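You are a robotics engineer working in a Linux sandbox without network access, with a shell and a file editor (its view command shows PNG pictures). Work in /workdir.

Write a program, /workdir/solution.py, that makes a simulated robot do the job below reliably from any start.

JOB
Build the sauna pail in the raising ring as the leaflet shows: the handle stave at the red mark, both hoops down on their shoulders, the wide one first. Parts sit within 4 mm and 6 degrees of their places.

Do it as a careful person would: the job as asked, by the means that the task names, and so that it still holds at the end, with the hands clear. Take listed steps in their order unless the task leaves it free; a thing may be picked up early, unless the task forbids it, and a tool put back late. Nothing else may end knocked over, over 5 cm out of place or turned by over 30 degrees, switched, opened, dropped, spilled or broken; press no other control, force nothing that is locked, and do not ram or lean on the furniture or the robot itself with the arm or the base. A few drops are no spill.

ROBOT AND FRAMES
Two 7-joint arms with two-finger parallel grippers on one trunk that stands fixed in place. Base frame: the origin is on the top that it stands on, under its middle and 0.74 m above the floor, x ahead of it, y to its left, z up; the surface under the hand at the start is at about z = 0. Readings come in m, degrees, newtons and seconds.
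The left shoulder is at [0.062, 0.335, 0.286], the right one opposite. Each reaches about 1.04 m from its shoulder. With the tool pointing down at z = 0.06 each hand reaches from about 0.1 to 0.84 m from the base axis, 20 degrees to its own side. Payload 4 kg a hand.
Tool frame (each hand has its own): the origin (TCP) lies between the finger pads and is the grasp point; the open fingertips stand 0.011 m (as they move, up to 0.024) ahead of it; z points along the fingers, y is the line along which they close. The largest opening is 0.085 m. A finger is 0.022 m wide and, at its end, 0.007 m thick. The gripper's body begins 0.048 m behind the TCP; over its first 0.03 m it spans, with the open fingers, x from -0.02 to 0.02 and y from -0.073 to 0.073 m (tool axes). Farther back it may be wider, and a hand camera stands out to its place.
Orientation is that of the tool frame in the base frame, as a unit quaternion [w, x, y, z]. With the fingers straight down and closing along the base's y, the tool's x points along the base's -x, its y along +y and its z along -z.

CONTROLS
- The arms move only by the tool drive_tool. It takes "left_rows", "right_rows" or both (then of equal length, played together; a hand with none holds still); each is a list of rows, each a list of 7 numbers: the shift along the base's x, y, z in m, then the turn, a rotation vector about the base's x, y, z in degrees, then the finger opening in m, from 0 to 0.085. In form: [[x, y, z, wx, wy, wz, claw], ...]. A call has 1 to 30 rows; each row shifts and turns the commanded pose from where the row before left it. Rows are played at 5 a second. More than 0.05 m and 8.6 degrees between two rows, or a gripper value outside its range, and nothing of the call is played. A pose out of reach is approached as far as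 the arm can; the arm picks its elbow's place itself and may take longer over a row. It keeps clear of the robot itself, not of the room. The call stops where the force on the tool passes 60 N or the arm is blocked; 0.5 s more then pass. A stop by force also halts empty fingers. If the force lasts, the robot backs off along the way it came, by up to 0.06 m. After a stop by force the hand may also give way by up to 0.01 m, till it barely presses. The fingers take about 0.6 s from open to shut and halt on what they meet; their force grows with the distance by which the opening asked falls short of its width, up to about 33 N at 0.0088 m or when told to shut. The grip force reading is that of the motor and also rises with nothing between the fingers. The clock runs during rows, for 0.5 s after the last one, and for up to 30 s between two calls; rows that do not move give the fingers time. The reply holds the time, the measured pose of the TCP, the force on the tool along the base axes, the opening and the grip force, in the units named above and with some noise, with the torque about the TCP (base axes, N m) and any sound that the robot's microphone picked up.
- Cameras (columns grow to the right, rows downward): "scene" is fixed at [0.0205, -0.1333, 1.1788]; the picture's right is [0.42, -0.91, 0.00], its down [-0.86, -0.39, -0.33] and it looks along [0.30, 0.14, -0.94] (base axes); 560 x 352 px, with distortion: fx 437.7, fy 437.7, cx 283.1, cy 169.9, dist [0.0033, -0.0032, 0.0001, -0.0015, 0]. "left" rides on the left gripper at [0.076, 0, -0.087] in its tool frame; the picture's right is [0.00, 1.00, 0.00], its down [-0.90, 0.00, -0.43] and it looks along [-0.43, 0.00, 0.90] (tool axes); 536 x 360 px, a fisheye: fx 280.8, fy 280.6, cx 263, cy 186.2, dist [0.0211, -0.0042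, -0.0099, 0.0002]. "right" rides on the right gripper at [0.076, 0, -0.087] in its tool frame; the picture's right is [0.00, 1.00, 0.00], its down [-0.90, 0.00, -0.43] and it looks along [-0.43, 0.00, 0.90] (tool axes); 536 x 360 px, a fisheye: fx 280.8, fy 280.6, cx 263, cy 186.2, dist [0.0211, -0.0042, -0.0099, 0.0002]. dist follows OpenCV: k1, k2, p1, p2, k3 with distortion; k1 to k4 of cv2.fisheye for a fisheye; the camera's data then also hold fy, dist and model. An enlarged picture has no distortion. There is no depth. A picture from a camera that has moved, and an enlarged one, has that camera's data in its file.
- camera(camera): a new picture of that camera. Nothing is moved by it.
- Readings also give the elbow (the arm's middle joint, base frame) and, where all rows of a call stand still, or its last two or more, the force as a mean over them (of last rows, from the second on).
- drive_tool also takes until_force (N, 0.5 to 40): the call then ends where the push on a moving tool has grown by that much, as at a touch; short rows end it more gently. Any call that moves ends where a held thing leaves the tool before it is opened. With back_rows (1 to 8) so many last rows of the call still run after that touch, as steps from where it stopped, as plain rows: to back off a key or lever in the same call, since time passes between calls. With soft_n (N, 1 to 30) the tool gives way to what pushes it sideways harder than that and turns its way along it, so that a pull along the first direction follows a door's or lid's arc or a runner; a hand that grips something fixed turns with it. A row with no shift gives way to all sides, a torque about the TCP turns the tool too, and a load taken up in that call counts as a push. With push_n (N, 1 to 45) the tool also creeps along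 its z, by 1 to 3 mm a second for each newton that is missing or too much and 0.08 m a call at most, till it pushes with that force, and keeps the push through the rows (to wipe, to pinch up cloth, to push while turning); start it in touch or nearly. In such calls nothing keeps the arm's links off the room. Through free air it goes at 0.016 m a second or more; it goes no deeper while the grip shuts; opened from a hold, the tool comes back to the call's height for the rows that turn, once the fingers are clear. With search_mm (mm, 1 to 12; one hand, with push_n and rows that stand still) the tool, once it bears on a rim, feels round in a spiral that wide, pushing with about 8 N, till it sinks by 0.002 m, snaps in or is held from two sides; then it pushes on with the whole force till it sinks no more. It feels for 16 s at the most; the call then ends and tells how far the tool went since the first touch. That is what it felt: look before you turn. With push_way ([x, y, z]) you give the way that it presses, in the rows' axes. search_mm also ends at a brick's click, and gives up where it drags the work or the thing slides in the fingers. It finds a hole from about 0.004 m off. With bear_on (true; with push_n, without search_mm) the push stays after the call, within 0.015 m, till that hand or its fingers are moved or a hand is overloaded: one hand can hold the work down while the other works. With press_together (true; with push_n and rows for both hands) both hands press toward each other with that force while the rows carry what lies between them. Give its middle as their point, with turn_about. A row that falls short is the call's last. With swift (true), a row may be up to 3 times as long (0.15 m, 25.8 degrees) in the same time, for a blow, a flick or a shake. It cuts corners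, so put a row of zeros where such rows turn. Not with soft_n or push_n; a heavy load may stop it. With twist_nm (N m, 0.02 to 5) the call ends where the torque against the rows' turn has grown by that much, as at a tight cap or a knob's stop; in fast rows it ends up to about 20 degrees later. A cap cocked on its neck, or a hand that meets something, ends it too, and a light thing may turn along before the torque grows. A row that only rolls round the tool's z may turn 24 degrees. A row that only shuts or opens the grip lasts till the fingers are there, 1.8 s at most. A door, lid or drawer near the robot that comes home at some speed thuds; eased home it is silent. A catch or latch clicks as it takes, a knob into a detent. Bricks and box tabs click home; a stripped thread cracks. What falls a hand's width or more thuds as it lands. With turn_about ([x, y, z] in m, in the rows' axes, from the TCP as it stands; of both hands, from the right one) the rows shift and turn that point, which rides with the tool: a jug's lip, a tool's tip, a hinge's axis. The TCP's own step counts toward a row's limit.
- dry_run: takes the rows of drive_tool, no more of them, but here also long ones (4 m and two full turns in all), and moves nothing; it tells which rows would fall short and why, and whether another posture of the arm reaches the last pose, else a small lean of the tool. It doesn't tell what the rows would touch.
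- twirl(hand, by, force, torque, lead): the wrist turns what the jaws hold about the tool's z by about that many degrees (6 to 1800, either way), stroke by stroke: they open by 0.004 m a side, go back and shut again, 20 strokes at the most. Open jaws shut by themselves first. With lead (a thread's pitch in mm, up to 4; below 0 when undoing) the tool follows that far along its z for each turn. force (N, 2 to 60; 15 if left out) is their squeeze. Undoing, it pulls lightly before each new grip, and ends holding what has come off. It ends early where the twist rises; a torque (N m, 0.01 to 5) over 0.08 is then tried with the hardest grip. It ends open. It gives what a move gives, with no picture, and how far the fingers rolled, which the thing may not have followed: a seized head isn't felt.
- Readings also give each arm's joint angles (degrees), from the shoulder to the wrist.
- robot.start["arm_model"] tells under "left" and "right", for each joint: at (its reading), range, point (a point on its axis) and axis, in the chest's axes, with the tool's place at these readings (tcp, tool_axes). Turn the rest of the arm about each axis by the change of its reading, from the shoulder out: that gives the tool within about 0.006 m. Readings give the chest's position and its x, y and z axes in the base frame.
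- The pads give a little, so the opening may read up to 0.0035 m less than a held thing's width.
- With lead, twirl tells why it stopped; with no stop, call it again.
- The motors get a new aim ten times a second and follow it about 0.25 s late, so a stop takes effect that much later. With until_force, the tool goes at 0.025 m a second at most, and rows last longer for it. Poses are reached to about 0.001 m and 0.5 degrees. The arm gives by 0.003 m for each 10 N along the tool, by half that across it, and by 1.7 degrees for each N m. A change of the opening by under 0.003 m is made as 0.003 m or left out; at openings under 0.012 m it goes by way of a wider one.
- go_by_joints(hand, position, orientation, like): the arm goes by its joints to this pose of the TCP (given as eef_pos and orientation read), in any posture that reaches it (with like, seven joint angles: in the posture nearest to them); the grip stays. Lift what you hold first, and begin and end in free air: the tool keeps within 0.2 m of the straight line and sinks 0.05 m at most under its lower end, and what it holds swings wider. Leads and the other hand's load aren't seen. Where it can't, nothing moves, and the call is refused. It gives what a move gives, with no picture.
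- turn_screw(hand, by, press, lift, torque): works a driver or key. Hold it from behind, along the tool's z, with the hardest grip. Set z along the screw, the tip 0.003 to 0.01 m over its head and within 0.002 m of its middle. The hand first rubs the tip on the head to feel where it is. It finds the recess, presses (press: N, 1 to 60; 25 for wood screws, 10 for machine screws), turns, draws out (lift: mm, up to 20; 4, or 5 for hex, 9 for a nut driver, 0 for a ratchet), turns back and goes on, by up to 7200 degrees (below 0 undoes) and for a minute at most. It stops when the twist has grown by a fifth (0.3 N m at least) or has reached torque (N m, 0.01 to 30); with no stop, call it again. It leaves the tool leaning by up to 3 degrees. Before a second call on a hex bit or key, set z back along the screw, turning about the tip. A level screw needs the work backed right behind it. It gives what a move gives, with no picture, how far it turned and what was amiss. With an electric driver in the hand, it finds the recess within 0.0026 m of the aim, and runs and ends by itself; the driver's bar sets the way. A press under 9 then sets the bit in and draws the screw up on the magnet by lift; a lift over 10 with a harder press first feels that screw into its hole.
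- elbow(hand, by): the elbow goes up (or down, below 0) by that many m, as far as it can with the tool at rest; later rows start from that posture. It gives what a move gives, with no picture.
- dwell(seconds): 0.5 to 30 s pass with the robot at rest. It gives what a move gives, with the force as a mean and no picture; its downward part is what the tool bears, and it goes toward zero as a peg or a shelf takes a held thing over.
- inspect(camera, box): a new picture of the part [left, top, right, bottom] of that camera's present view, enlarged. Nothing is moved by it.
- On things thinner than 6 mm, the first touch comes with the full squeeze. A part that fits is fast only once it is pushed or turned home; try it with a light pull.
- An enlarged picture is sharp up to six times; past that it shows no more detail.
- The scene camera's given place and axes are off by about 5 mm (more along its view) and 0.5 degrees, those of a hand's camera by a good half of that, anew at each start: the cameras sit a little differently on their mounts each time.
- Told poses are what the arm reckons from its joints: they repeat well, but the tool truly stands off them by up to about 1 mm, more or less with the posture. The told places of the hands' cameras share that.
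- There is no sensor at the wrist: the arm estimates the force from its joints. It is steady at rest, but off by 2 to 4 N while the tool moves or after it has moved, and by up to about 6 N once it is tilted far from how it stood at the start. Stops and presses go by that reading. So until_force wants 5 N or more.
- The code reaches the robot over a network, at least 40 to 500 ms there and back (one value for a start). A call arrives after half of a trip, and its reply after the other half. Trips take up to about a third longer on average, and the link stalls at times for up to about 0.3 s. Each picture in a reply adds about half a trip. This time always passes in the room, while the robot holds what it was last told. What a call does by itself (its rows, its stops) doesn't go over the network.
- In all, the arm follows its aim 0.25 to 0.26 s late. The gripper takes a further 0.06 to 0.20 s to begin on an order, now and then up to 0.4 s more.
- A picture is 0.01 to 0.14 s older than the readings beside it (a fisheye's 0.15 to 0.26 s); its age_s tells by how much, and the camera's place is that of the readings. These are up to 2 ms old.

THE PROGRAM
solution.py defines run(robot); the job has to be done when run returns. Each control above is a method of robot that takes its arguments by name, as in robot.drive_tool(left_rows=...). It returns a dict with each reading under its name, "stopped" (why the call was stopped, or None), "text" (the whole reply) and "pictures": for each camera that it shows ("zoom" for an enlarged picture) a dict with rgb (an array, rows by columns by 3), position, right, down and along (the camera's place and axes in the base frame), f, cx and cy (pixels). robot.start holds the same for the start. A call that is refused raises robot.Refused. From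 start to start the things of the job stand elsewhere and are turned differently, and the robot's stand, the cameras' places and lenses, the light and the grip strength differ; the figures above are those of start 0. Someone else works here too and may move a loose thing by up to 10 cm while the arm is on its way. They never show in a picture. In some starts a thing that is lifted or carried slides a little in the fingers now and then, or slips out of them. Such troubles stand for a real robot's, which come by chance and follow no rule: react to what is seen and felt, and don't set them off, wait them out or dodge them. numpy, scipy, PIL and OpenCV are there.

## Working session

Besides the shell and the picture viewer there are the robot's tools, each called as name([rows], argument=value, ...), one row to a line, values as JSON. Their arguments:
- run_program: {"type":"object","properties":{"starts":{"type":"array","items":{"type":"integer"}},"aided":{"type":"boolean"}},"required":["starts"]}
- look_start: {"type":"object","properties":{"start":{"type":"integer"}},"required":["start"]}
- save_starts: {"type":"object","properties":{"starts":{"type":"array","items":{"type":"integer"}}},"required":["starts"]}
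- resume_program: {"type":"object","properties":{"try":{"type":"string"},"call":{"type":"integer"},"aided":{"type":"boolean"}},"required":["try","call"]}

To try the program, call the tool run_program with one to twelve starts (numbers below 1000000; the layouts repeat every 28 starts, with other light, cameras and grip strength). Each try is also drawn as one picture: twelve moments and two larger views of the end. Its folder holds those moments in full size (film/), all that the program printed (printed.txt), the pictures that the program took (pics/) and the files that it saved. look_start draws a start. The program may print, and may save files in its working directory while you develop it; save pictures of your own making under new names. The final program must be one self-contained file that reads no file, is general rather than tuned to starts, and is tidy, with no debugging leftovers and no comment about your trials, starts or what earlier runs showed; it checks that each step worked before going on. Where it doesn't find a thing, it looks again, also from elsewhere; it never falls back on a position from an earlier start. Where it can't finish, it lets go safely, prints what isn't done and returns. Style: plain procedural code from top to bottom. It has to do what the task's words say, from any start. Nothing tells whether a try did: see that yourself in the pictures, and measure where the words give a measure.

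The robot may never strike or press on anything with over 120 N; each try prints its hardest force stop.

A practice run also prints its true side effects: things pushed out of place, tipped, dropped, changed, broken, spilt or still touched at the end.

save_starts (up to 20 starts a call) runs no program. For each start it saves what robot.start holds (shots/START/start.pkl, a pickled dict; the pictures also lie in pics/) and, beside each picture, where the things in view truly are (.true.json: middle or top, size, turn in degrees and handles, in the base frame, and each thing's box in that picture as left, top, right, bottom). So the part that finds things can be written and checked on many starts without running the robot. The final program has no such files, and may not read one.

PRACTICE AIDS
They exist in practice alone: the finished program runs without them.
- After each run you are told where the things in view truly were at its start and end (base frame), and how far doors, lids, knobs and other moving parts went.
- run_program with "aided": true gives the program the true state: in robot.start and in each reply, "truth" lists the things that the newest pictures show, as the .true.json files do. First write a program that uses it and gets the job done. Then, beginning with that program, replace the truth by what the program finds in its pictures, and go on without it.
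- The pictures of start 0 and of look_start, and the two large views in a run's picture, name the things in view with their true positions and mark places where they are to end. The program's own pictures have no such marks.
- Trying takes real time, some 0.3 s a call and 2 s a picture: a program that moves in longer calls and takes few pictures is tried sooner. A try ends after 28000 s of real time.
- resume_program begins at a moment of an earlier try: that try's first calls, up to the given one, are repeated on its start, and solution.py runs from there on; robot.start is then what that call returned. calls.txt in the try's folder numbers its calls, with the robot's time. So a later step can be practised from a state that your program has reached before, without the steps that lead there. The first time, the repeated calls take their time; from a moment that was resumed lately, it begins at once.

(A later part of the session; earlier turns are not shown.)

```bash
cd /workdir && cat src/50_ring* src/60_shapes*
```

```text
# ---------------------------------------------------------------- the raising ring

def ring_edges():
    """The bottom's rim, the groove's outer rim, the screws and the red mark, which lies along x."""
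    grey = np.ones(3) / 3
    parts = [polygon_edges(circle(0.0634 / np.cos(np.pi / STAVES), 0.031, STAVES, SECTOR / 2), 0.004, grey),
             polygon_edges(circle(0.077, 0.031, 60), 0.01, -grey),
             polygon_edges(np.array([(0.0805, 0, 0.0323), (0.0984, -0.013, 0.0323), (0.0984, 0.013, 0.0323)]),
                           0.003, [0.7, -0.7, 0])]
    parts += [polygon_edges(circle(0.0037, 0, 10) + screw, 0.01, [0, 0.5, 0.5])
              for screw in circle(0.091, RING_TOP, 3, 60)]
    return np.vstack(parts)


def spot_ring(pic):
    """The ring's rough pose: a pale disc within a dark groove, with a red mark beside it."""
    low, cell = np.array([0.0, -0.6]), 0.002
    plan, shown = plan_view(pic, RING_TOP, low, [0.7, 0.6], cell)
    radius = np.hypot(*np.mgrid[-50:51, -50:51]) * cell
    zones = [(radius > a) & (radius < b) for a, b in ((0.045, 0.06), (0.066, 0.075), (0.081, 0.098))]
    blue = np.log(plan[..., 2] + 0.05)
    disc, groove, rim = (cv2.filter2D(blue, -1, zone / zone.sum()) for zone in zones)
    covered = cv2.filter2D(shown.astype(np.float32), -1, zones[2] / zones[2].sum()) > 0.9
    score = np.minimum(disc - rim, 2 * (rim - groove)) * covered
    centre = low + cell * np.array(np.unravel_index(score.argmax(), score.shape))
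    colours = sample(pic.rgb, project(pic, circle(0.092, RING_TOP, 360) + np.r_[centre, 0])) + 0.05
    red = ndimage.uniform_filter1d(np.log(colours[:, 0] / colours[:, 1]), 9, mode="wrap")
    if score.max() < 0.3 or red.max() - np.median(red) < 0.25:
        return None
    return shift(*centre) @ turn("z", float(red.argmax()))


def ring_matches(pic, hiders=()):
    """Points on the ring and their edges in a picture, sought by shifting the ring till they agree."""
    edges, ring = ring_edges(), S.ring
    edges = edges[~behind(pic.eye[:3, 3], placed(ring, edges[:, 0]), hiders)]
    for reach in (0.008, 0.005, 0.003, 0.002, 0.0015):
        points, spin = placed(ring, edges[:, 0]), ring[:3, :3].T
        found = find_edges(pic, points, edges[:, 1] @ spin, edges[:, 2] @ spin, edges[:, 3], reach)
        weights = np.clip(found[2] / 0.08, 0, 1)

        def misfits(v):
            errors = misfit(pic, placed(ring @ shift(*v[:3]) @ turn("z", 600 * v[3]), edges[:, 0]), found)
            return np.r_[softened(errors * weights, reach / 3), v / 10]

        step = least_squares(misfits, np.zeros(4), x_scale=0.001, max_nfev=8).x
        ring = ring @ shift(*step[:3]) @ turn("z", 600 * step[3])
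    return edges[:, 0], found, weights


def calibrate(pics):
    """Fits the ring's pose, the joints' zeros and the cameras' mounts to pictures of the ring.

    Returns how far the edges lie off in the end, as the median for the worse camera."""
    rough, matches = S.ring, [ring_matches(pic) for pic in pics]
    spread = np.r_[0.01, 0.01, 0.1, np.tile([0.002, 0.002, 0.004] + [0.004] * 3 + [0.12] * 7, 2)]

    def misfits(values):
        S.ring = shift(values[0], values[1]) @ rough @ turn("z", np.degrees(values[2]))
        for hand, part in zip(HANDS, values[3:].reshape(2, -1)):
            S.mount_error[hand], S.zeros[hand] = nudge(part[:6]), part[6:]
        for pic in pics:
            pic.eye = true_eye(pic)
        return [misfit(pic, placed(S.ring, points), found) * weights
                for pic, (points, found, weights) in zip(pics, matches)]

    values = np.zeros(len(spread))
    for scale in (0.003, 0.0005):
        values = least_squares(lambda v: np.r_[softened(np.concatenate(misfits(v)), scale), 0.0015 * v / spread],
                               values, x_scale=spread, max_nfev=10).x
    errors = misfits(values)
    note(S.reply)
    return max(np.median([abs(e) for pic, some in zip(pics, errors) if pic.hand == hand for e in some if e])
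               for hand in HANDS)


def softened(errors, scale):
    """Errors whose squares grow but slowly beyond the scale."""
    return np.sign(errors) * scale * np.sqrt(np.log1p((errors / scale)**2))


def find_ring():
    """Finds the ring, and with its help how the hand cameras truly sit."""
    for hand, x, y in (("right", 0.28, -0.02), ("left", 0.28, 0.15), ("right", 0.33, -0.2), ("left", 0.4, 0.0)):
        park(OTHER[hand])
        pic = look(hand, np.array([x, y, 0.0]), upward([0, 15, 15, 15, 15], [0, 0, 90, 180, 270]), 0.56, 0.36)
        S.ring = None if pic is None else spot_ring(pic)
        if S.ring is not None:
            break
    else:
        raise Setback("the raising ring is not to be seen")
    pics, centre = [], placed(S.ring, [0, 0, RING_TOP])
    for hand in (hand, OTHER[hand]):
        park(OTHER[hand])
        for tilt, side, distance, roll in ((5, 0, 0.4, 0), (25, 90 * SIDE[hand], 0.46, 3), (25, 180, 0.46, 6), (20, 0, 0.44, 9), (20, 0, 0.33, 4)):
            poses = viewpoints(hand, centre, upward([[tilt], [tilt / 2]], [side, side - 40, side + 40]), distance)
            costs = np.arange(6)[:, None] * 0.3 + 0.8 * np.abs((np.arange(12) - roll + 6) % 12 - 6)
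            best = choose(hand, poses.reshape(-1, 1, 4, 4), costs.ravel(), carried_balls(hand), obstacles(),
                          standing_arm(OTHER[hand]))
            if best is not None:
                travel(hand, best[1][0])
                pics.append(snap(hand, centre, 0.115))
    if calibrate(pics) > 0.0007:
        raise Setback("the raising ring does not look as it should")
    S.ring_pics = pics


# ---------------------------------------------------------------- the parts' shapes
# A stave's frame has z along its inner face from foot to top, and x pointing out of the pail.
# A hoop's frame lies in its middle, with z along its axis.

FREE = (0.01, 0.01, 0.01, 0.3, 0.3, 0.3)
LEVEL = (0.01, 0.01, 1e-5, 1e-5, 1e-5, 0.3)
SNUG = (0.001, 0.001, 0.001, 0.02, 0.02, 0.02)
CLOSE = (0.002, 0.002, 0.002, 0.05, 0.05, 0.05)
PINCHED = (1e-5, 0.01, 0.01, 0.3, 1e-5, 1e-5)


def solid(pieces, boxes, mix):
    """A shape from the corners of its convex pieces: their planes, and points along its edges.

    Each edge point comes with its tangent and its two faces' normals. The boxes stand in for the
    shape in clearances, and mix is the blend of colour channels in which it outshines the table."""
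    planes, edges = [], []
    for corners in pieces:
        hull = ConvexHull(corners)
        planes.append(np.unique(hull.equations.round(7), axis=0))
        for face, k in np.argwhere(hull.neighbors > np.arange(len(hull.neighbors))[:, None]):
            normals = hull.equations[[face, hull.neighbors[face, k]], :3]
            a, b = corners[np.delete(hull.simplices[face], k)]
            count = int(np.linalg.norm(b - a) / 0.003 + 0.3) * int(normals[0] @ normals[1] < 0.999)
            edges += [[a + (b - a) * (n + 0.5) / count, unit(b - a), *normals] for n in range(count)]
    edges = np.array(edges)
    touched = sum((edges[:, 0] @ p[:, :3].T + p[:, 3]).max(1) < 0.0001 for p in planes)
    centres = [placed(T, combinations(*[np.linspace(-h, h, int(h / 0.007 + 1.5)) for h in np.maximum(half - 0.005, 0)]).T)
               for T, half in boxes]
    return SimpleNamespace(planes=planes, edges=edges[touched < 2], corners=np.vstack(pieces), boxes=boxes,
                           balls=np.insert(np.vstack(centres), 3, 0.006, axis=1), mix=np.array(mix))


def body_section(z, radius, inset=0.0):
    """Corners of a stave's cross-section, in millimetres from the pail's axis and its foot."""
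    inner, half = 65.3 - 0.07 * z, np.pi / STAVES
    corners = [(inner, side * (inner * np.tan(half) - 0.1 - inset), z) for side in (1, -1)]
    return corners + [(radius * np.cos(a), radius * np.sin(a), z)
                      for a in np.linspace(-1, 1, 5) * (half - (0.1 + inset) / radius)]


def neck_section(z, half_width):
    inner = 57.2 - 0.04 * (z - 115)
    return [(inner + depth, side * half_width * flare, z) for depth, flare in ((0, 1), (7.6, 1.14)) for side in (1, -1)]


def stave_shape(handle):
    """A stave, with the plane midway between two pads that pinch its top, and its crown: the
    edges that it does not share with its neighbours in the pail."""
    pieces = [body_section(0, 74.4, 2.0) + body_section(3.5, 76.5) + body_section(30, 76.5),
              body_section(30, 74.4) + body_section(84, 71.7),
              body_section(84, 69.2) + body_section(112, 67.5) + body_section(115, 65.3, 0.8)]
    boxes = [(shift(0.001, 0, -0.0155), np.array([0.0065, 0.0208, 0.042])),
             (shift(-0.0005, 0, 0.042), np.array([0.005, 0.0178, 0.0155]))]
    if handle:
        pieces.append(neck_section(115, 14) + neck_section(172.5, 14.2) + neck_section(182.5, 11.5)
                      + neck_section(187.3, 6.3))
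        boxes.append((shift(-0.0005, 0, 0.094), np.array([0.005, 0.0152, 0.0365])))
    shape = solid([placed(inverse(SEATED), np.array(piece) / 1000) for piece in pieces], boxes, [0.2, 0.3, 0.5])
    shape.midplane = shift(-0.0013) @ turn("y", 1.3) if handle else shift(-0.0007)
    own = (np.abs(shape.edges[:, 1, 2]) < 0.8) | (shape.edges[:, 0, 2] > 0.045)
    shape.crown = SimpleNamespace(edges=shape.edges[own], planes=shape.planes, mix=shape.mix)
    return shape


def hoop_shape(radius, height):
    section = [(r, 0, z) for r in (radius - HOOP_WALL, radius) for z in (-height / 2, height / 2)]
    corners = placed(turn("z", np.linspace(0, 360, 33)), section)
    boxes = [(turn("z", angle) @ shift(radius - 0.001), np.array([0.0025, radius * 0.2, height / 2]))
             for angle in np.arange(0, 360, 22.5)]
    return solid(np.concatenate([corners[:-1], corners[1:]], 1), boxes, [0.9, 0, -0.9])


def rack_shape(slots):
    """A rack of two rails and the bars between its slots, with its frame on the table."""
    length = 0.023 * slots - 0.004
    spans = [((0.0225, 0.032), (-length, length)), ((-0.032, -0.0225), (-length, length))]
    spans += [((-0.0225, 0.0225), np.clip([y - 0.016, y + 0.016], -length, length))
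              for y in 0.046 * (np.arange(slots + 1) - slots / 2)]
    return solid([np.array([(x, y, z) for x in xs for y in ys for z in (0, RACK_TOP)]) for xs, ys in spans],
                 [(shift(z=RACK_TOP / 2), np.array([0.032, length, RACK_TOP / 2]))], [0, 0, 0])


def boxes_of(parts):
    return [(part.pose @ where, half) for part in parts for where, half in part.shape.boxes]


# ---------------------------------------------------------------- fitting shapes to pictures

def entry(shape, eye, points):
    """At what share of the way to each point the line of sight enters the shape (its own frame)."""
    first = np.full(len(points), np.inf)
    for planes in shape.planes:
        rate = planes[:, :3] @ (points - eye).T
        at = -(planes[:, :3] @ eye + planes[:, 3] + 0.00005)[:, None] / np.where(rate == 0, 1e-12, rate)
        enter, leave = np.where(rate < 0, at, 0).max(0), np.where(rate < 0, np.inf, at).min(0)
        first = np.where(enter < leave, np.minimum(first, enter), first)
    return first


def shown_edges(pic, shape, T, hiders):
    """The edges that show in a picture: rows of point, tangent and outward way; and which are outline."""
    eye, edges = placed(inverse(T), pic.eye[:3, 3]), shape.edges
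    front = (edges[:, 2:] * unit(eye - edges[:, :1])).sum(-1)
    rim = front[:, 0] * front[:, 1] < 0
    sharp = (front.min(1) > 0.15) & ((edges[:, 2] * edges[:, 3]).sum(1) < 0.6)
    edges, rim = edges[rim | sharp], rim[rim | sharp]
    met, points = entry(shape, eye, edges[:, 0]), placed(T, edges[:, 0])
    shown = (met > 1) & in_view(pic, points) & ~behind(pic.eye[:3, 3], points, hiders)
    rows = np.stack([edges[:, 0], edges[:, 1], edges[:, 2] + edges[:, 3]], 1)
    return rows[shown], (rim & np.isinf(met))[shown]


def align(pics, shape, guess, reaches, hiders=(), slack=FREE):
    """Draws a shape's pose to the edges within reach in the pictures; returns it with the share met.

    Slack tells how far it may have shifted along, and turned about, each of its own axes."""
    stiffness, moved = np.diag((0.001 / np.array(slack))**2), np.zeros(6)
    for reach in reaches:
        rates, errors, weights = [np.zeros((0, 6))], [[]], [[]]
        for pic in pics:
            edges, outline = shown_edges(pic, shape, guess, hiders)
            if len(edges):
                points, spin = placed(guess, edges[:, 0]), guess[:3, :3]
                found = find_edges(pic, points, edges[:, 1] @ spin.T, edges[:, 2] @ spin.T,
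                                   np.outer(outline & (reach > 0.0025), shape.mix), reach)
                error = misfit(pic, points, found)
                slope = np.stack([misfit(pic, points + 1e-5 * way, found) - error for way in spin.T], 1) / 1e-5
                rates.append(np.c_[slope, np.cross(edges[:, 0], slope)])
                errors.append(error)
                weights.append(np.clip(found[2] / 0.1, 0, 1) * np.where(outline | (reach < 0.0025), 1, 0.2))
        rates, errors, weights = np.vstack(rates), np.concatenate(errors), np.concatenate(weights)
        step = np.zeros(6)
        for _ in range(4):
            trust = rates.T * weights / (1 + ((errors + rates @ step) / (0.4 * reach))**2)
            step = -np.linalg.solve(trust @ rates + stiffness, trust @ errors + stiffness @ moved)
        guess, moved = guess @ nudge(step), moved + step
    return guess, np.sum(weights * np.exp(-((errors + rates @ step) / (0.5 * reach))**2)) / (len(errors) + 20)


def fit(pics, shape, guesses, hiders=(), finest=0.001, tries=6, slack=FREE):
    """The best alignment from any of the guesses, shaken a few times out of false matches."""
    reaches = [r for r in (0.006, 0.004, 0.003, 0.002, 0.0015) if r > finest] + [finest]
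    fits = [align(pics, shape, guess, reaches, hiders, slack) for guess in guesses]
    for k in range(tries):
        fits.sort(key=lambda result: -result[1])
        if fits[0][1] < 0.2:
            break
        second = k % 3 == 1 and len(fits) > 1
        jolt = nudge(S.random.normal(0, np.minimum(slack, [0.0025, 0.0007, 0.002, 0.01, 0.03, 0.07])))
        fits[second] = max(fits[second], align(pics, shape, fits[second][0] @ jolt, reaches[2:], hiders, slack),
                           key=lambda result: result[1])
    return max(fits, key=lambda result: result[1])


def support(pics, shape, T, hiders=()):
    """The share of a shape's edges that the clearest of the pictures shows at this pose."""
    return max(align([pic], shape, T, (0.002, 0.0015), hiders, SNUG)[1] for pic in pics)
```

```bash
cd /workdir && cat src/65_spot*
```

```text
# ---------------------------------------------------------------- surveying the table

def tints(pics, mix, height, low, high, cell):
    """For each picture, a plan of a blend of log colours against the table's; NaN where not shown."""
    plans = []
    for pic in pics:
        plan, shown = plan_view(pic, height, low, high, cell)
        table = np.median(np.log(pic.rgb[::5, ::5] + 0.02) @ mix)
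        plans.append(np.where(shown, np.log(plan + 0.02) @ np.float32(mix) - table, np.nan))
    return np.array(plans, np.float32)


def mean_plan(plans):
    return np.nansum(plans, 0) / np.maximum(np.isfinite(plans).sum(0), 1.5)


def least_plan(plans):
    return np.nan_to_num(np.fmin.reduce(plans))


def locate(zones, size, headings, low, cell, least):
    """Scores and level poses of a pattern: zones(x, y) lists plans with a weight and a mask each."""
    x, y = (np.indices([2 * int(size / cell) + 1] * 2) - int(size / cell)) * cell
    scores, poses = [], []
    for T in turn("z", headings):
        score = sum(cv2.filter2D(plan, -1, weight * mask / mask.sum(), borderType=cv2.BORDER_CONSTANT)
                    for plan, weight, mask in zones(x * T[0, 0] + y * T[1, 0], x * T[0, 1] + y * T[1, 1]))
        peaks = (score > least) & (score == cv2.dilate(score, np.ones((9, 9))))
        scores.append(score[peaks])
        poses.append(shift(*(low + cell * np.argwhere(peaks)).T) @ T)
    return np.concatenate(scores), np.concatenate(poses)


def best_apart(scores, poses, distance):
    """The poses from the best score down, without near repeats."""
    kept, order = [], np.argsort(-scores)
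    while len(order):
        kept.append(poses[order[0]])
        near = np.linalg.norm(poses[order, :2, 3] - kept[-1][:2, 3], axis=1) < distance
        order = order[~(near & (np.abs(poses[order, :3, 2] @ kept[-1][:3, 2]) > 0.9))]
    return kept


def spot_leaflet(pics, low, high):
    """Boxes round the leaflet, a white board that leans back from its foot; none if not seen."""
    plans = tints(pics, [-1, 0, 1], 0.0, low, high, 0.004).clip(0, 0.4)
    white, always_white = mean_plan(plans), least_plan(plans)

    def zones(x, y):
        board = (x > 0) & (x < 0.02) & (np.abs(y) < 0.21)
        return [(white, 1, board), (white, -1, (x < 0) & (x > -0.05) & (np.abs(y) < 0.21)),
                (always_white, -0.3, (x > 0) & (x < 0.1) & (np.abs(np.abs(y) - 0.22) < 0.01)),
                (always_white, 0.3, (x > 0) & (x < 0.1) & (np.abs(np.abs(y) - 0.2) < 0.01))]

    feet = best_apart(*locate(zones, 0.25, np.arange(-45.0, 45.0, 1.5), low, 0.004, 0.15), 1.0)
    return [box for foot in feet[:1]
            for box in ((foot @ turn("y", 30) @ shift(0.03, 0, 0.153), np.array([0.032, 0.213, 0.155])),
                        (foot @ shift(0.14, 0, 0.1), np.array([0.06, 0.213, 0.1])))]


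def rack_guesses(pics, rack, low, high, covers):
    """Rough poses of dark blocks with a row of darker slots, of this rack's size."""
    cell, length = 0.002, rack.corners[:, 1].max()
    plans = tints(pics, [0, 1, 0], RACK_TOP, low, high, cell).clip(-1.5, 0.0)
    dark, pale = least_plan(plans), -least_plan(-plans)
    x, y = np.indices(dark.shape) * cell + low[:, None, None]
    dark[inside(np.c_[x.ravel(), y.ravel(), np.full(x.size, 0.033)], covers, 0.003).reshape(x.shape)] = -0.6
    dark[np.hypot(x - S.ring[0, 3], y - S.ring[1, 3]) < RING_OUTER + 0.015] = 0.0

    def zones(x, y):
        body = (np.abs(x) < 0.032) & (np.abs(y) < length)
        slot = body & (np.abs(x) < 0.0225) & (np.abs((y + length + 0.004) % 0.046 - 0.023) < 0.007)
        return [(pale, 0.5, (np.abs(x) < 0.038) & (np.abs(y) < length + 0.012) & ~body), (dark, -1, slot),
                (dark.clip(-1.5, -0.6) - dark.clip(-0.6, 0), 1, body & ~slot)]

    return best_apart(*locate(zones, 0.155, np.arange(-90.0, 90.0, 4.0), low, cell, -0.1), 0.03)


def rack_places(rack):
    """The poses of staves that stand upright in the rack's slots."""
    along = 0.046 * (np.arange(rack.slots) - (rack.slots - 1) / 2)
    return rack.pose @ shift(0, along, RACK_FLOOR + HALF_LENGTH) @ turn("z", 90)


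def hoop_guesses(red, hoop, low, cell):
    """Rough poses of a hoop in a block of cells: circles through two red cells that meet many more."""
    radius, corner = hoop.corners[:, 0].max() - 0.001, np.r_[low, 0]
    spots = np.argwhere(red > 0.7) * cell + corner
    if not len(spots):
        return []
    a, b = spots[S.random.integers(len(spots), size=(2, 300000))]
    half = np.linalg.norm(a - b, axis=1) / 2
    some = np.flatnonzero((half > 0.5 * radius) & (half < radius))[:5000]
    chords = facing((b - a)[some], [0.01, 0.02, 1], (a + b)[some] / 2)
    rolls = turn("z", np.arange(0.0, 360.0, 15.0))[:, None]
    poses = (chords @ rolls @ shift(np.sqrt(radius**2 - half[some]**2)) @ turn("x", 90)).reshape(-1, 4, 4)
    poses = poses[poses[:, 2, 2] > -0.05]
    points = placed(poses, circle(radius, 0, 30))
    scores = ndimage.map_coordinates(red, (points - corner).T / cell, order=0).mean(0)
    scores += 0.1 * (points[..., 2].max(1) < 0.025)
    return best_apart(scores[scores > 0.4], poses[scores > 0.4], 0.02)


def lying_guesses(pics, low, high):
    """Rough poses of pale boards of a stave's size that lie, lean or stand on edge within these bounds."""
    cell, rise, border = 0.003, 0.008, 24
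    low, high = low - border * cell, high + border * cell
    slopes, pale = [], []
    for height in 0.01 + rise * np.arange(14):
        plans = tints(pics, [0, 0, 1], height, low, high, cell)
        slope = np.stack(np.gradient(ndimage.gaussian_filter(plans, (0, 0.7, 0.7)), axis=(1, 2)), -1)
        slopes.append(mean_plan(slope / np.sqrt((slope**2).sum(-1, keepdims=True) + 0.08**2)))
        pale.append(mean_plan(plans))
    slopes, pale = np.array(slopes, np.float32).reshape(-1, 2), np.array(pale, np.float32)
    likely = ndimage.uniform_filter(pale[:7], (1, 5, 5)).max(0) > 0.05
    cells = np.argwhere(likely[border:-border, border:-border]) + border
    strides = np.array([pale.shape[2], 1, pale[0].size])
    along = np.outer(np.linspace(-1, 1, 7), [0, 0, 0.048])

    def spots(points):
        steps = np.round((points - [0, 0, 0.01]) / [cell, cell, rise]).astype(int)
        return (steps @ strides)[:, None] + cells @ strides[:2]

    broad, narrow = (0.0195, shift(0.004)), (0.006, shift(0.016) @ turn("z", 90))
    lies = [(0.01, 0, 0), (0.02, 0, 0), (0.035, 0, 0), (0.022, 0, 40), (0.019, 10, 0), (0.035, 10, 0), (0.028, 19, 0),
            (0.043, 20, 0), (0.036, 28, 0), (0.043, 37, 0), (0.05, 50, 0), (0.057, 64, 0)]
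    scores, poses = [], []
    for height, pitch, roll, half_width, middle in [lie + broad for lie in lies] + [(0.035, 0, 0) + narrow]:
        across = np.outer([-1, 0, 1], [0, 0.55 * half_width, 0])
        sides = [(along + [0, half_width * s, 0], (0, s, 0)) for s in (1, -1)]
        sides += [(across + [0, 0, 0.057 * s], (0, 0, s)) for s in (1, -1)]
        headings = turn("z", np.arange(0, 360 if pitch or roll else 180, 7.5))
        for T in shift(z=height) @ headings @ turn("y", 90 - pitch) @ turn("z", roll):
            falls = [-slopes[spots(placed(T, points))].mean(0) @ unit(T[:2, :3] @ out) for points, out in sides]
            paleness = np.minimum(pale.ravel()[spots(placed(T, along))], 0.3).mean(0)
            score = np.array([0.25, 0.25, 0.15, 0.15]) @ falls + 0.2 * np.minimum(*falls[:2]) + paleness - 0.3
            scores.append(score[score > 0.35])
            poses.append(shift(*(low + cell * cells[score > 0.35]).T) @ T @ middle)
    return best_apart(np.concatenate(scores), np.concatenate(poses), 0.025)


def standing_guesses(pics, low, high):
    """Rough poses of staves whose pale tops show at a stave's height within these bounds."""
    plans = tints(pics, [0, 0, 1], 0.119, low, high, 0.002)
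    top = least_plan(plans).clip(-0.2, 0.5) * (np.isfinite(plans).sum(0) > 1)

    def zones(x, y):
        return [(top, 1, (np.abs(x) < 0.003) & (np.abs(y) < 0.015)),
                (top, -0.9, (np.abs(np.abs(x) - 0.0095) < 0.0025) & (np.abs(y) < 0.02))]

    found = locate(zones, 0.025, np.arange(0.0, 180.0, 15.0), low, 0.002, 0.17)
    return [T @ shift(z=0.119 - HALF_LENGTH) for T in best_apart(*found, 0.02)]


def inside(points, boxes, margin=0.0):
    """Which points lie within the boxes."""
    return box_gap(np.c_[points, np.zeros(len(points))][:, None], boxes) < margin


def identify(pics, guess, hiders, finest):
    """The stave, plain or with the handle and any way round, that best fits the pictures near a guess."""
    guesses = guess @ TURNED_OVER
    if abs(guess[2, 2]) > 0.9:
        guesses = guesses[np.argsort(-guesses[:, 2, 2])] @ turn("y", -LEAN)
    elif abs(guess[2, 1]) > 0.9:
        on_edge = facing(guesses[:, :3, 2], guesses[:, :3, 0] * [1, 1, 0], guesses[:, :3, 3])
        guesses = on_edge @ turn("z", SECTOR / 2 * on_edge[:, 2, 1])
    T, share = fit(pics, S.plain, guesses[guesses[:, 2, 2] > -0.9], hiders, finest)
    stave = SimpleNamespace(shape=S.plain, pose=T, share=share)
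    if abs(guess[2, 2]) > 0.9 and finest <= 0.001:
        T, share = fit(pics, S.plain, guesses[2:], hiders, finest)
        if share > 1.15 * stave.share:
            stave = SimpleNamespace(shape=S.plain, pose=T, share=share)
    if next_slot() == 0:
        T, share = fit(pics, S.handle, stave.pose @ TURNED_OVER, hiders, finest)
        if share > 0.85 * stave.share:
            stave = SimpleNamespace(shape=S.handle, pose=T, share=share)
    lowest = placed(stave.pose, stave.shape.corners)[:, 2].min()
    stave.pose = shift(z=np.clip(-lowest, 0, 0.004)) @ stave.pose
    return stave


def spine(T):
    """Points along the middle of a stave."""
    return placed(T, np.outer(np.linspace(-1, 1, 9), [0, 0, 0.045]))


def confirm(pics, guesses, finest, misses):
    """Notes the staves that show at the guesses, until so many guesses have failed."""
    for guess in guesses:
        taken = not_staves() + boxes_of(S.loose)
        if misses and inside(spine(guess), taken, 0.002).mean() < 0.4:
            stave = identify(pics, guess, taken, finest)
            lowest = placed(stave.pose, stave.shape.corners)[:, 2].min()
            if stave.share > 0.4 and -0.006 < lowest < 0.05 and inside(spine(stave.pose), taken).mean() < 0.3:
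                S.loose.append(stave)
            else:
                misses -= 1


def spot_staves(pics, low, high, finest):
    """Notes the staves that show within the bounds and were not known."""
    confirm(pics, standing_guesses(pics, low, high), finest, 4)
    confirm(pics, lying_guesses(pics, low, high), finest, 4 + 3 * min(S.stalls, 4))


def spot_rack(hand, slots, pics, low, high):
    """Notes the rack on this hand's side, if it shows."""
    shape, covers = rack_shape(slots), boxes_of(S.loose)
    for guess in rack_guesses(pics, shape, low, high, covers)[:1]:
        T, _ = align(pics, shape, guess, (0.004, 0.003, 0.002), covers, LEVEL)
        S.racks[hand] = SimpleNamespace(shape=shape, slots=slots, pose=T)


def spot_hoops(pics, low, high):
    """Finds the hoops that are not yet round the pail; a ring that suits both goes to the better fit."""
    cell, covers, found = 0.004, boxes_of(S.loose + S.seated) + S.leaflet, []
    red = np.stack([mean_plan(np.clip(5 * tints(pics, [1, -1, 0], height, low, high, cell) - 0.5, 0, 1))
                    for height in np.arange(0, 0.24, cell)], -1)
    x, y = np.indices(red.shape[:2]) * cell + (low - S.ring[:2, 3])[:, None, None]
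    red[np.hypot(x, y) < RING_OUTER, :int(0.07 / cell)] = 0.0
    for hoop in S.hoops[S.hoops_on:]:
        hoop.pose = None
        for guess in hoop_guesses(red, hoop.shape, low, cell)[:8]:
            T, share = align(pics, hoop.shape, guess, (0.005, 0.003, 0.002), covers)
            lowest = placed(T, hoop.shape.corners)[:, 2].min()
            at_pail = np.linalg.norm(T[:2, 3] - S.ring[:2, 3]) < 0.13
            if -0.014 < lowest < (PAIL_TOP + 0.02 if at_pail else RING_TOP):
                flat = T[2, 2] > 0.995 and lowest < 0.005
                found.append((share + 0.1 * flat, shift(z=max(0, -lowest)) @ T, hoop))
    taken = [S.ring @ shift(z=0.07)]
    for merit, T, hoop in sorted(found, key=lambda result: -result[0]):
        if merit > 0.26 and hoop.pose is None and all(apart(T, other)[0] > 0.05 for other in taken):
            hoop.pose = T
            taken.append(T)


def survey():
    """Looks over each half of the table from three sides and notes what lies on it."""
    pics, centre = {}, S.ring[:2, 3]
    for hand in HANDS:
        park(OTHER[hand])
        middle, first = placed(S.ring, [0, 0.3 * SIDE[hand], 0]), 50 * S.surveys
        views = [look(hand, middle, upward([[22], [12]], side + np.array([0, -25, 25])), 0.62,
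                      0.46 if S.stalls % 3 == 2 else 0.36, np.arange(6) / 2)
                 for side in (first, first + 120, first + 240)]
        pics[hand] = [pic for pic in views if pic]
        if not pics[hand]:
            raise Setback(f"the {hand} camera gets no view of the table")
    everything = pics["left"] + pics["right"]
    S.surveys += 1
    if S.surveys == 1 and calibrate(S.ring_pics + everything) > 0.0007:
        raise Setback("the cameras do not agree on where the ring is")
    S.leaflet = spot_leaflet(everything, centre - [0, 0.45], centre + [0.45, 0.45]) or S.leaflet
    for hand, slots, right_end, left_end in (("left", 6, -0.03, 0.62), ("right", 5, -0.76, 0.03)):
        low, high = centre + [-0.36, right_end], centre + [0.43, left_end]
        spot_staves(pics[hand], low, high, 0.002)
        if hand not in S.racks:
            spot_rack(hand, slots, pics[hand], low, high)
        if hand in S.racks:
            confirm(pics[hand], rack_places(S.racks[hand]), 0.002, slots)
    S.loose = sorted(S.loose, key=lambda stave: (stave.shape is S.plain, -stave.share))[:STAVES - len(S.seated)]
    spot_hoops(everything, centre + [-0.36, -0.8], centre + [0.45, 0.63])


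def close_views(hand, points, face, hiders):
    """Two pictures of the points from directions well apart, clear of hiders and not along the face."""
    target, directions = points.mean(0), upward([[12], [22], [32], [42]], np.arange(0.0, 360.0, 30.0))
    costs = np.array([4 * behind(target + 0.34 * way, points, hiders).mean() for way in directions])
    costs += np.repeat([0.2, 0, 0.3, 0.7], 12) + 5 * np.maximum(0, 0.5 - np.abs(directions @ face))
    pics = []
    for _ in range(4):
        pic = look(hand, target, directions, 0.34, 0.14, costs)
        if pic is None:
            break
        if in_view(pic, points).mean() > 0.6:
            pics.append(pic)
        if len(pics) == 2:
            return pics
        costs += near_to(directions, pic.eye[:3, 3] - target)
    raise Setback(f"the {hand} camera gets no clear view of {np.round(target, 2)}")


def study(hand, stave):
    """Measures a stave and its neighbours from close by; returns the pictures."""
    park(OTHER[hand])
    points = placed(stave.pose, stave.shape.balls[:, :3])
    middle, others = points.mean(0), [other for other in S.loose if other is not stave]
    pics = close_views(hand, points, stave.pose[:3, 0], not_staves() + boxes_of(others))
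    for one in [stave] + [other for other in others if np.linalg.norm(other.pose[:3, 3] - middle) < 0.12]:
        hiders = not_staves() + boxes_of([other for other in S.loose if other is not one])
        seen = identify(pics, one.pose, hiders, 0.001)
        if seen.share > 0.35:
            vars(one).update(vars(seen))
        elif one is stave:
            raise Setback("a stave is not where it was seen")
    S.loose = [stave] + [other for other in others if inside(spine(other.pose), boxes_of([stave])).mean() < 0.5]
    spot_staves(pics, middle[:2] - 0.09, middle[:2] + 0.09, 0.001)
    return pics
```

```bash
cd /workdir && cat src/70_take*
```

```text
# ---------------------------------------------------------------- taking and holding parts
# A hold is a tool pose in a part's frame; a part's grip is the inverse: its pose in the tool frame.

PINCH_OPENING = 0.026


def top_holds(shape):
    """Holds that pinch a stave's top between its faces, upright or tilted towards an edge."""
    tilt, flip = combinations([0, 11, -11, 17, -17, 26, -26], [90, -90])
    middle = shift(z=shape.corners[:, 2].max() - 0.011)
    return middle @ turn("x", 180 + tilt) @ turn("z", flip) @ shift(z=0.012 - finger_reach(0.01)), np.abs(tilt) / 40


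def side_holds(stave, pinches):
    """Holds across a stave, with their openings and costs.

    Cheap ones reach well past the stave's widest line and leave room for one of the pinches."""
    top = stave.shape.corners[:, 2].max()
    along, side, roll, pitch, flip, gap, bite = combinations(
        np.arange(-0.048, top - 0.005, 0.008), [0, 90, 180, 270], [-24, -12, -6, 0, 6, 12, 24],
        [45, 60, 75, 90, 105, 120, 135], [0, 180], [0.009, 0.005, 0.002], [0.012, 0.008, 0.005, 0.001])
    holds = shift(z=along) @ turn("z", side + roll) @ turn("y", pitch) @ turn("z", flip)
    ways = stave.pose[2, :3] @ holds[:, :3, :3]
    broad = np.interp(along, [-0.017, -0.016, 0.037, 0.038, 0.068, 0.069], [0.043, 0.0415, 0.0405, 0.039, 0.038, 0.032])
    width = np.where(side % 180, 0.013, broad)
    floor = 0.011 * np.abs(ways[:, 0]) + (width / 2 + 0.005) * np.abs(ways[:, 1]) - 0.0003
    bite = np.minimum(bite, ((stave.pose @ holds)[:, 2, 3] - floor) / np.maximum(-ways[:, 2], 0.1))
    widest = 0.0025 * np.cos(np.radians(side)) + width / 2 * np.abs(np.sin(np.radians(roll)))
    past = bite * np.sin(np.radians(pitch)) + 0.007 * np.abs(np.cos(np.radians(pitch))) - widest
    costs = (2.5 * (1 + ways[:, 2]) + np.abs(roll) / 12 + np.abs(pitch - 90) / 90 + np.abs(along + 0.07 - top) * 25
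             + 700 * np.maximum(0, 0.004 - past) - 30 * past + 0.001 / gap + 3 * (along > top - 0.048))
    keep = (ways[:, 2] < -0.55) & (past > -0.0015) & (bite > -0.0005)
    holds = (holds @ shift(z=bite - finger_reach(width)))[keep]
    bulk = hand_balls(0.04)[hand_balls(0.04)[:, 3] > 0.01]
    room = np.zeros(len(holds))
    for pinch in pinches:
        room = np.maximum(room, ball_gap(moved_balls(holds, bulk), moved_balls(pinch, bulk)))
    openings = width + 2 * gap + 0.04 * (side % 180 > 0) * np.abs(np.sin(np.radians(roll)))
    return holds, openings[keep].round(3), costs[keep] + 150 * np.maximum(0, 0.025 - room)


def ways_down(tools, opening_height):
    """For tool poses: the poses to hover at, to come down to, and to close at (n, 3, 4, 4)."""
    near = tools @ shift(z=-0.035)
    return np.stack([shift(z=np.maximum(opening_height - near[:, 2, 3], 0.03)) @ near, near, tools], 1)


def tool_gaps(tools, openings, boxes):
    """Clearance of the open gripper from the boxes at tool poses and on its way to them."""
    gaps = np.ones(len(tools))
    for opening in np.unique(openings):
        for back, up in ((0, 0), (0.015, 0), (0.035, 0), (0.035, 0.035), (0.035, 0.07), (0, 0.04)):
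            some = (openings == opening) & (gaps > -0.002)
            if some.any():
                balls = moved_balls(shift(z=up) @ tools[some] @ shift(z=-back), hand_balls(opening))
                gaps[some] = np.minimum(gaps[some], box_gap(balls, boxes))
                gaps[some] = np.minimum(gaps[some], np.where(table_gap(balls) < -0.001, -1, 1))
    return gaps


def plan_take(part, hand, holds, openings, costs, least_gap):
    """The cheapest of the holds that this hand can get to with that much room, or None."""
    tools = part.pose @ holds
    gaps = tool_gaps(tools, openings, clutter(part))
    costs = costs + 200 * np.maximum(0, 0.006 - gaps) + S.random.normal(0, 0.03 + 0.15 * max(S.stalls - 1, 0), len(costs))
    order = np.argsort(costs)[gaps[np.argsort(costs)] > least_gap]
    alike = np.round(np.c_[tools[order, :3, 3] / 0.012, 6 * tools[order, :3, 2], 2 * tools[order, :3, 0]])
    order = order[np.sort(np.unique(alike, axis=0, return_index=True)[1])]
    for some in (order[:25], order[25:100], order[100::len(order) // 150 + 1]):
        best = choose(hand, ways_down(tools[some], 0.175), costs[some], hand_balls(0.06), clutter(),
                      parked_arm(OTHER[hand]), 0.1)
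        if best:
            k = some[best[0]]
            return SimpleNamespace(hand=hand, hold=holds[k], opening=openings[k], posture=best[1][0],
                                   cost=best[2] - 4 * SIDE[hand] * part.pose[1, 3])
    return None


def lies_over(upper, lower):
    lifted = moved_balls(shift(z=np.arange(0.008, 0.06, 0.008)) @ lower.pose, lower.shape.balls - [0, 0, 0, 0.003])
    return box_gap(lifted, boxes_of([upper])).min() < 0


def covered(part):
    """Whether a loose part lies over this one; of two that seem to cross, the lower one is covered."""
    return any(lies_over(other, part) and (other.pose[2, 3] > part.pose[2, 3] or not lies_over(part, other))
               for other in S.loose + S.hoops[S.hoops_on:] if other is not part and other.pose is not None)


def take(part, plan, pics):
    """Takes a part as planned, after a last look from just above it, and lifts it."""
    hand = plan.hand
    park(OTHER[hand])
    travel(hand, plan.posture)
    set_fingers(hand, plan.opening)
    pic = snap(hand, placed(part.pose, part.shape.balls[:, :3]).mean(0), 0.11)
    hiders = boxes_of([other for other in S.loose + S.seated if other is not part])
    T, _ = align(pics + [pic], part.shape, part.pose, (0.002, 0.0015, 0.001), hiders)
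    if support([pic], part.shape, T, hiders) < 0.3:
        raise Setback("a part is no longer where it was measured")
    tool = shift(*(T[:2, 3] - part.pose[:2, 3])) @ part.pose @ plan.hold
    part.pose = T
    for goal in ways_down(tool[None], 0.175)[0, 1:]:
        feel_to(hand, goal)
    set_fingers(hand, 0.0)
    part.grip, S.held[hand] = inverse(S.tool[hand]) @ part.pose, part
    S.loose = [other for other in S.loose if other is not part]
    if rise(hand) or S.width[hand] < EMPTY:
        raise Setback(f"the {hand} hand did not lift its part")


def find_grip(hand, pics, grips, slack=FREE):
    """The held part's grip, one of these or slid from the first of them, and how well the pictures bear it out."""
    part, tool = S.held[hand], S.tool[hand]
    T, share = fit(pics, part.shape, tool @ grips, tries=4, slack=slack)
    if share < 0.5:
        pads = tool @ shift(z=finger_reach(S.width[hand]) - 0.005)
        slides = nudge(S.random.normal(0, [0.005, 0, 0.005, 0, 0, 0.1 * (slack is FREE)], (26, 6)))
        swings = pads @ turn("y", np.r_[np.arange(-48.0, 49.0, 6.0), np.arange(-12.0, 13.0, 3.0)]) @ inverse(pads)
        slid, better = fit(pics, part.shape, swings @ tool @ slides @ grips[0], slack=slack)
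        T = slid if better > 1.1 * share else T
    return inverse(tool) @ T, support(pics, part.shape, T)


def check_grip(hand, pics, grips, slack=FREE):
    """Notes how the hand holds its part; returns by what distance and angle that has changed."""
    part = S.held[hand]
    grip, share = find_grip(hand, pics, grips, slack)
    if share < 0.35:
        raise Setback(f"the {hand} hand does not hold its part as it should")
    before, part.grip = part.grip, grip
    return apart(before, grip)


def pinched_grips(stave):
    """The stave's grip with its top flat between the pads, and the same with its faces swapped."""
    middle = stave.grip @ stave.shape.midplane
    flat = facing(middle[:3, 2] * [1, 0, 1], middle[:3, 0] * [0, 1, 0], middle[:3, 3] * [1, 0, 1])
    return flat @ TURNED_OVER[:2] @ inverse(stave.shape.midplane)


def held_points(hand):
    part = S.held[hand]
    return placed(S.tool[hand] @ part.grip, part.shape.balls[:, :3])


def let_go(hand, opening, back=0.04):
    """Opens the fingers and draws them off."""
    set_fingers(hand, min(opening, OPEN))
    S.held[hand] = None
    feel_to(hand, S.tool[hand] @ shift(z=-back), 20)


def rise(hand):
    """Lifts the hand and its load straight up above what stands round it; returns why it was stopped."""
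    balls = moved_balls(S.tool[hand], carried_balls(hand))
    at_handle = S.seated and ball_gap(balls * [1, 1, 0, 1], np.r_[way_in(0)[3, :2, 3], 0, 0.03][None]) < 0
    lift = (0.21 if at_handle else 0.14) - table_gap(balls)
    return drive(hand, shift(z=lift) @ S.tool[hand], 0.005, until_force=25) if lift > 0.005 else None


def resting_places(part):
    """Poses in which the held part touches the table: lying flat, or leaning if it is held by its end."""
    hold, rest = inverse(part.grip), np.eye(4)
    if part.shape in (S.plain, S.handle):
        axis, angle = min([(axis, angle) for axis in "yx" for angle in (90, -90)], key=lambda a: (turn(*a) @ hold)[2, 2])
        rest = turn(axis, angle if (turn(axis, angle) @ hold)[2, 2] < -0.5 else 0.6 * angle)
    tips = moved_balls(rest @ hold, hand_balls(0.04))
    lowest = min(placed(rest, part.shape.corners)[:, 2].min(), table_gap(tips))
    x, y, angle = combinations(np.arange(-0.16, 0.33, 0.03), np.arange(-0.52, 0.53, 0.04), np.arange(0, 360, 30))
    return S.ring @ shift(x, y, -lowest) @ turn("z", angle) @ rest


def put_down(hand):
    """Lays the held part down where it has room."""
    part, hold = S.held[hand], inverse(S.held[hand].grip)
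    places = resting_places(part)
    room = box_gap(moved_balls(places, part.shape.balls) * [1, 1, 0.1, 1], clutter())
    keep = np.flatnonzero((room > 0.012) & (places[:, 0, 3] > 0.14))
    opening = min(S.width[hand] + 0.018, OPEN)
    keep = keep[tool_gaps(places[keep] @ hold, np.full(len(keep), opening), clutter()) > 0.006]
    costs = (60 * np.maximum(0, 0.045 - room) + 3 * np.maximum(0, SIDE[hand] * places[:, 1, 3])
             + 2 * np.linalg.norm(places[:, :2, 3] - S.tool[hand][:2, 3], axis=1))
    keep = keep[np.argsort(costs[keep])[:600]]
    tools = places[keep] @ hold
    park(OTHER[hand])
    best = choose(hand, np.stack([shift(z=0.15) @ tools, tools], 1), costs[keep], hand_balls(opening), clutter(),
                  standing_arm(OTHER[hand]), 0.1)
    if best is None:
        raise Setback("there is no free place to put a part down")
    travel(hand, best[1][0])
    drive(hand, tools[best[0]], 0.005, until_force=7)
    part.pose = S.tool[hand] @ part.grip
    let_go(hand, opening)
    rise(hand)


def plan_drag(stave, hand):
    """How this hand can slide a lying stave, under its fingertips, to where there is room round it."""
    angle, length = combinations(np.arange(0, 360, 15.0), np.arange(0.02, 0.16, 0.015))
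    ways = placed(turn("z", angle), [1, 0, 0]) * length[:, None]
    boxes, balls = clutter(stave), stave.shape.balls
    gaps = np.array([box_gap(moved_balls(shift(*(share * ways).T) @ stave.pose, balls), boxes)
                     for share in np.linspace(0, 1, 7)])
    waists = placed(stave.pose, [0, 0, -0.012]) + ways
    grasps = [facing([0, 0, -1], sign * stave.pose[:3, 2], waists + [0, 0, 0.02]) for sign in (1, -1)]
    room = np.max([tool_gaps(tools, np.full(len(ways), 0.06), boxes) for tools in grasps], 0)
    free = ((gaps.min(0) > np.minimum(gaps[0], 0.004) - 0.002) & (gaps[-1] > 0.002) & (room > 0.008)
            & (waists[:, 0] > 0.12) & (waists[:, 0] < S.ring[0, 3] + 0.36))
    side, tilt, roll = combinations(np.arange(0, 360, 45), [0, 15, 30], np.arange(0, 360, 45))
    top = placed(stave.pose, balls[:, :3]).mean(0) + [0, 0, 0.005]
    tools = (shift(*top) @ turn("z", side) @ turn("y", 180 + tilt) @ turn("z", roll)
             @ shift(z=-finger_reach(0) - 0.009 * np.sin(np.radians(tilt))))
    for way in ways[free][np.argsort(length[free])][:6]:
        clear = np.min([tool_gaps(shift(*(share * way)) @ tools, np.zeros(len(tools)), boxes)
                        for share in (0, 0.5, 1)], 0) > 0.002
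        sequences = np.concatenate([ways_down(tools[clear], 0.175), shift(*way) @ tools[clear, None]], 1)
        best = choose(hand, sequences, tilt[clear] / 15, hand_balls(0), clutter(), parked_arm(OTHER[hand]), 0.1)
        if best:
            return SimpleNamespace(hand=hand, tools=sequences[best[0]], posture=best[1][0], way=way, cost=best[2])
    return None


def drag(stave, plan):
    hand = plan.hand
    park(OTHER[hand])
    travel(hand, plan.posture)
    set_fingers(hand, 0.0)
    feel_to(hand, plan.tools[1])
    drive(hand, shift(z=-0.006) @ plan.tools[2], 0.003, until_force=6)
    drive(hand, shift(*plan.way) @ S.tool[hand], 0.004, push_n=7, push_way=[0, 0, -1])
    stave.pose = shift(*plan.way) @ stave.pose
    feel_to(hand, S.tool[hand] @ shift(z=-0.035), 25)
    rise(hand)
```

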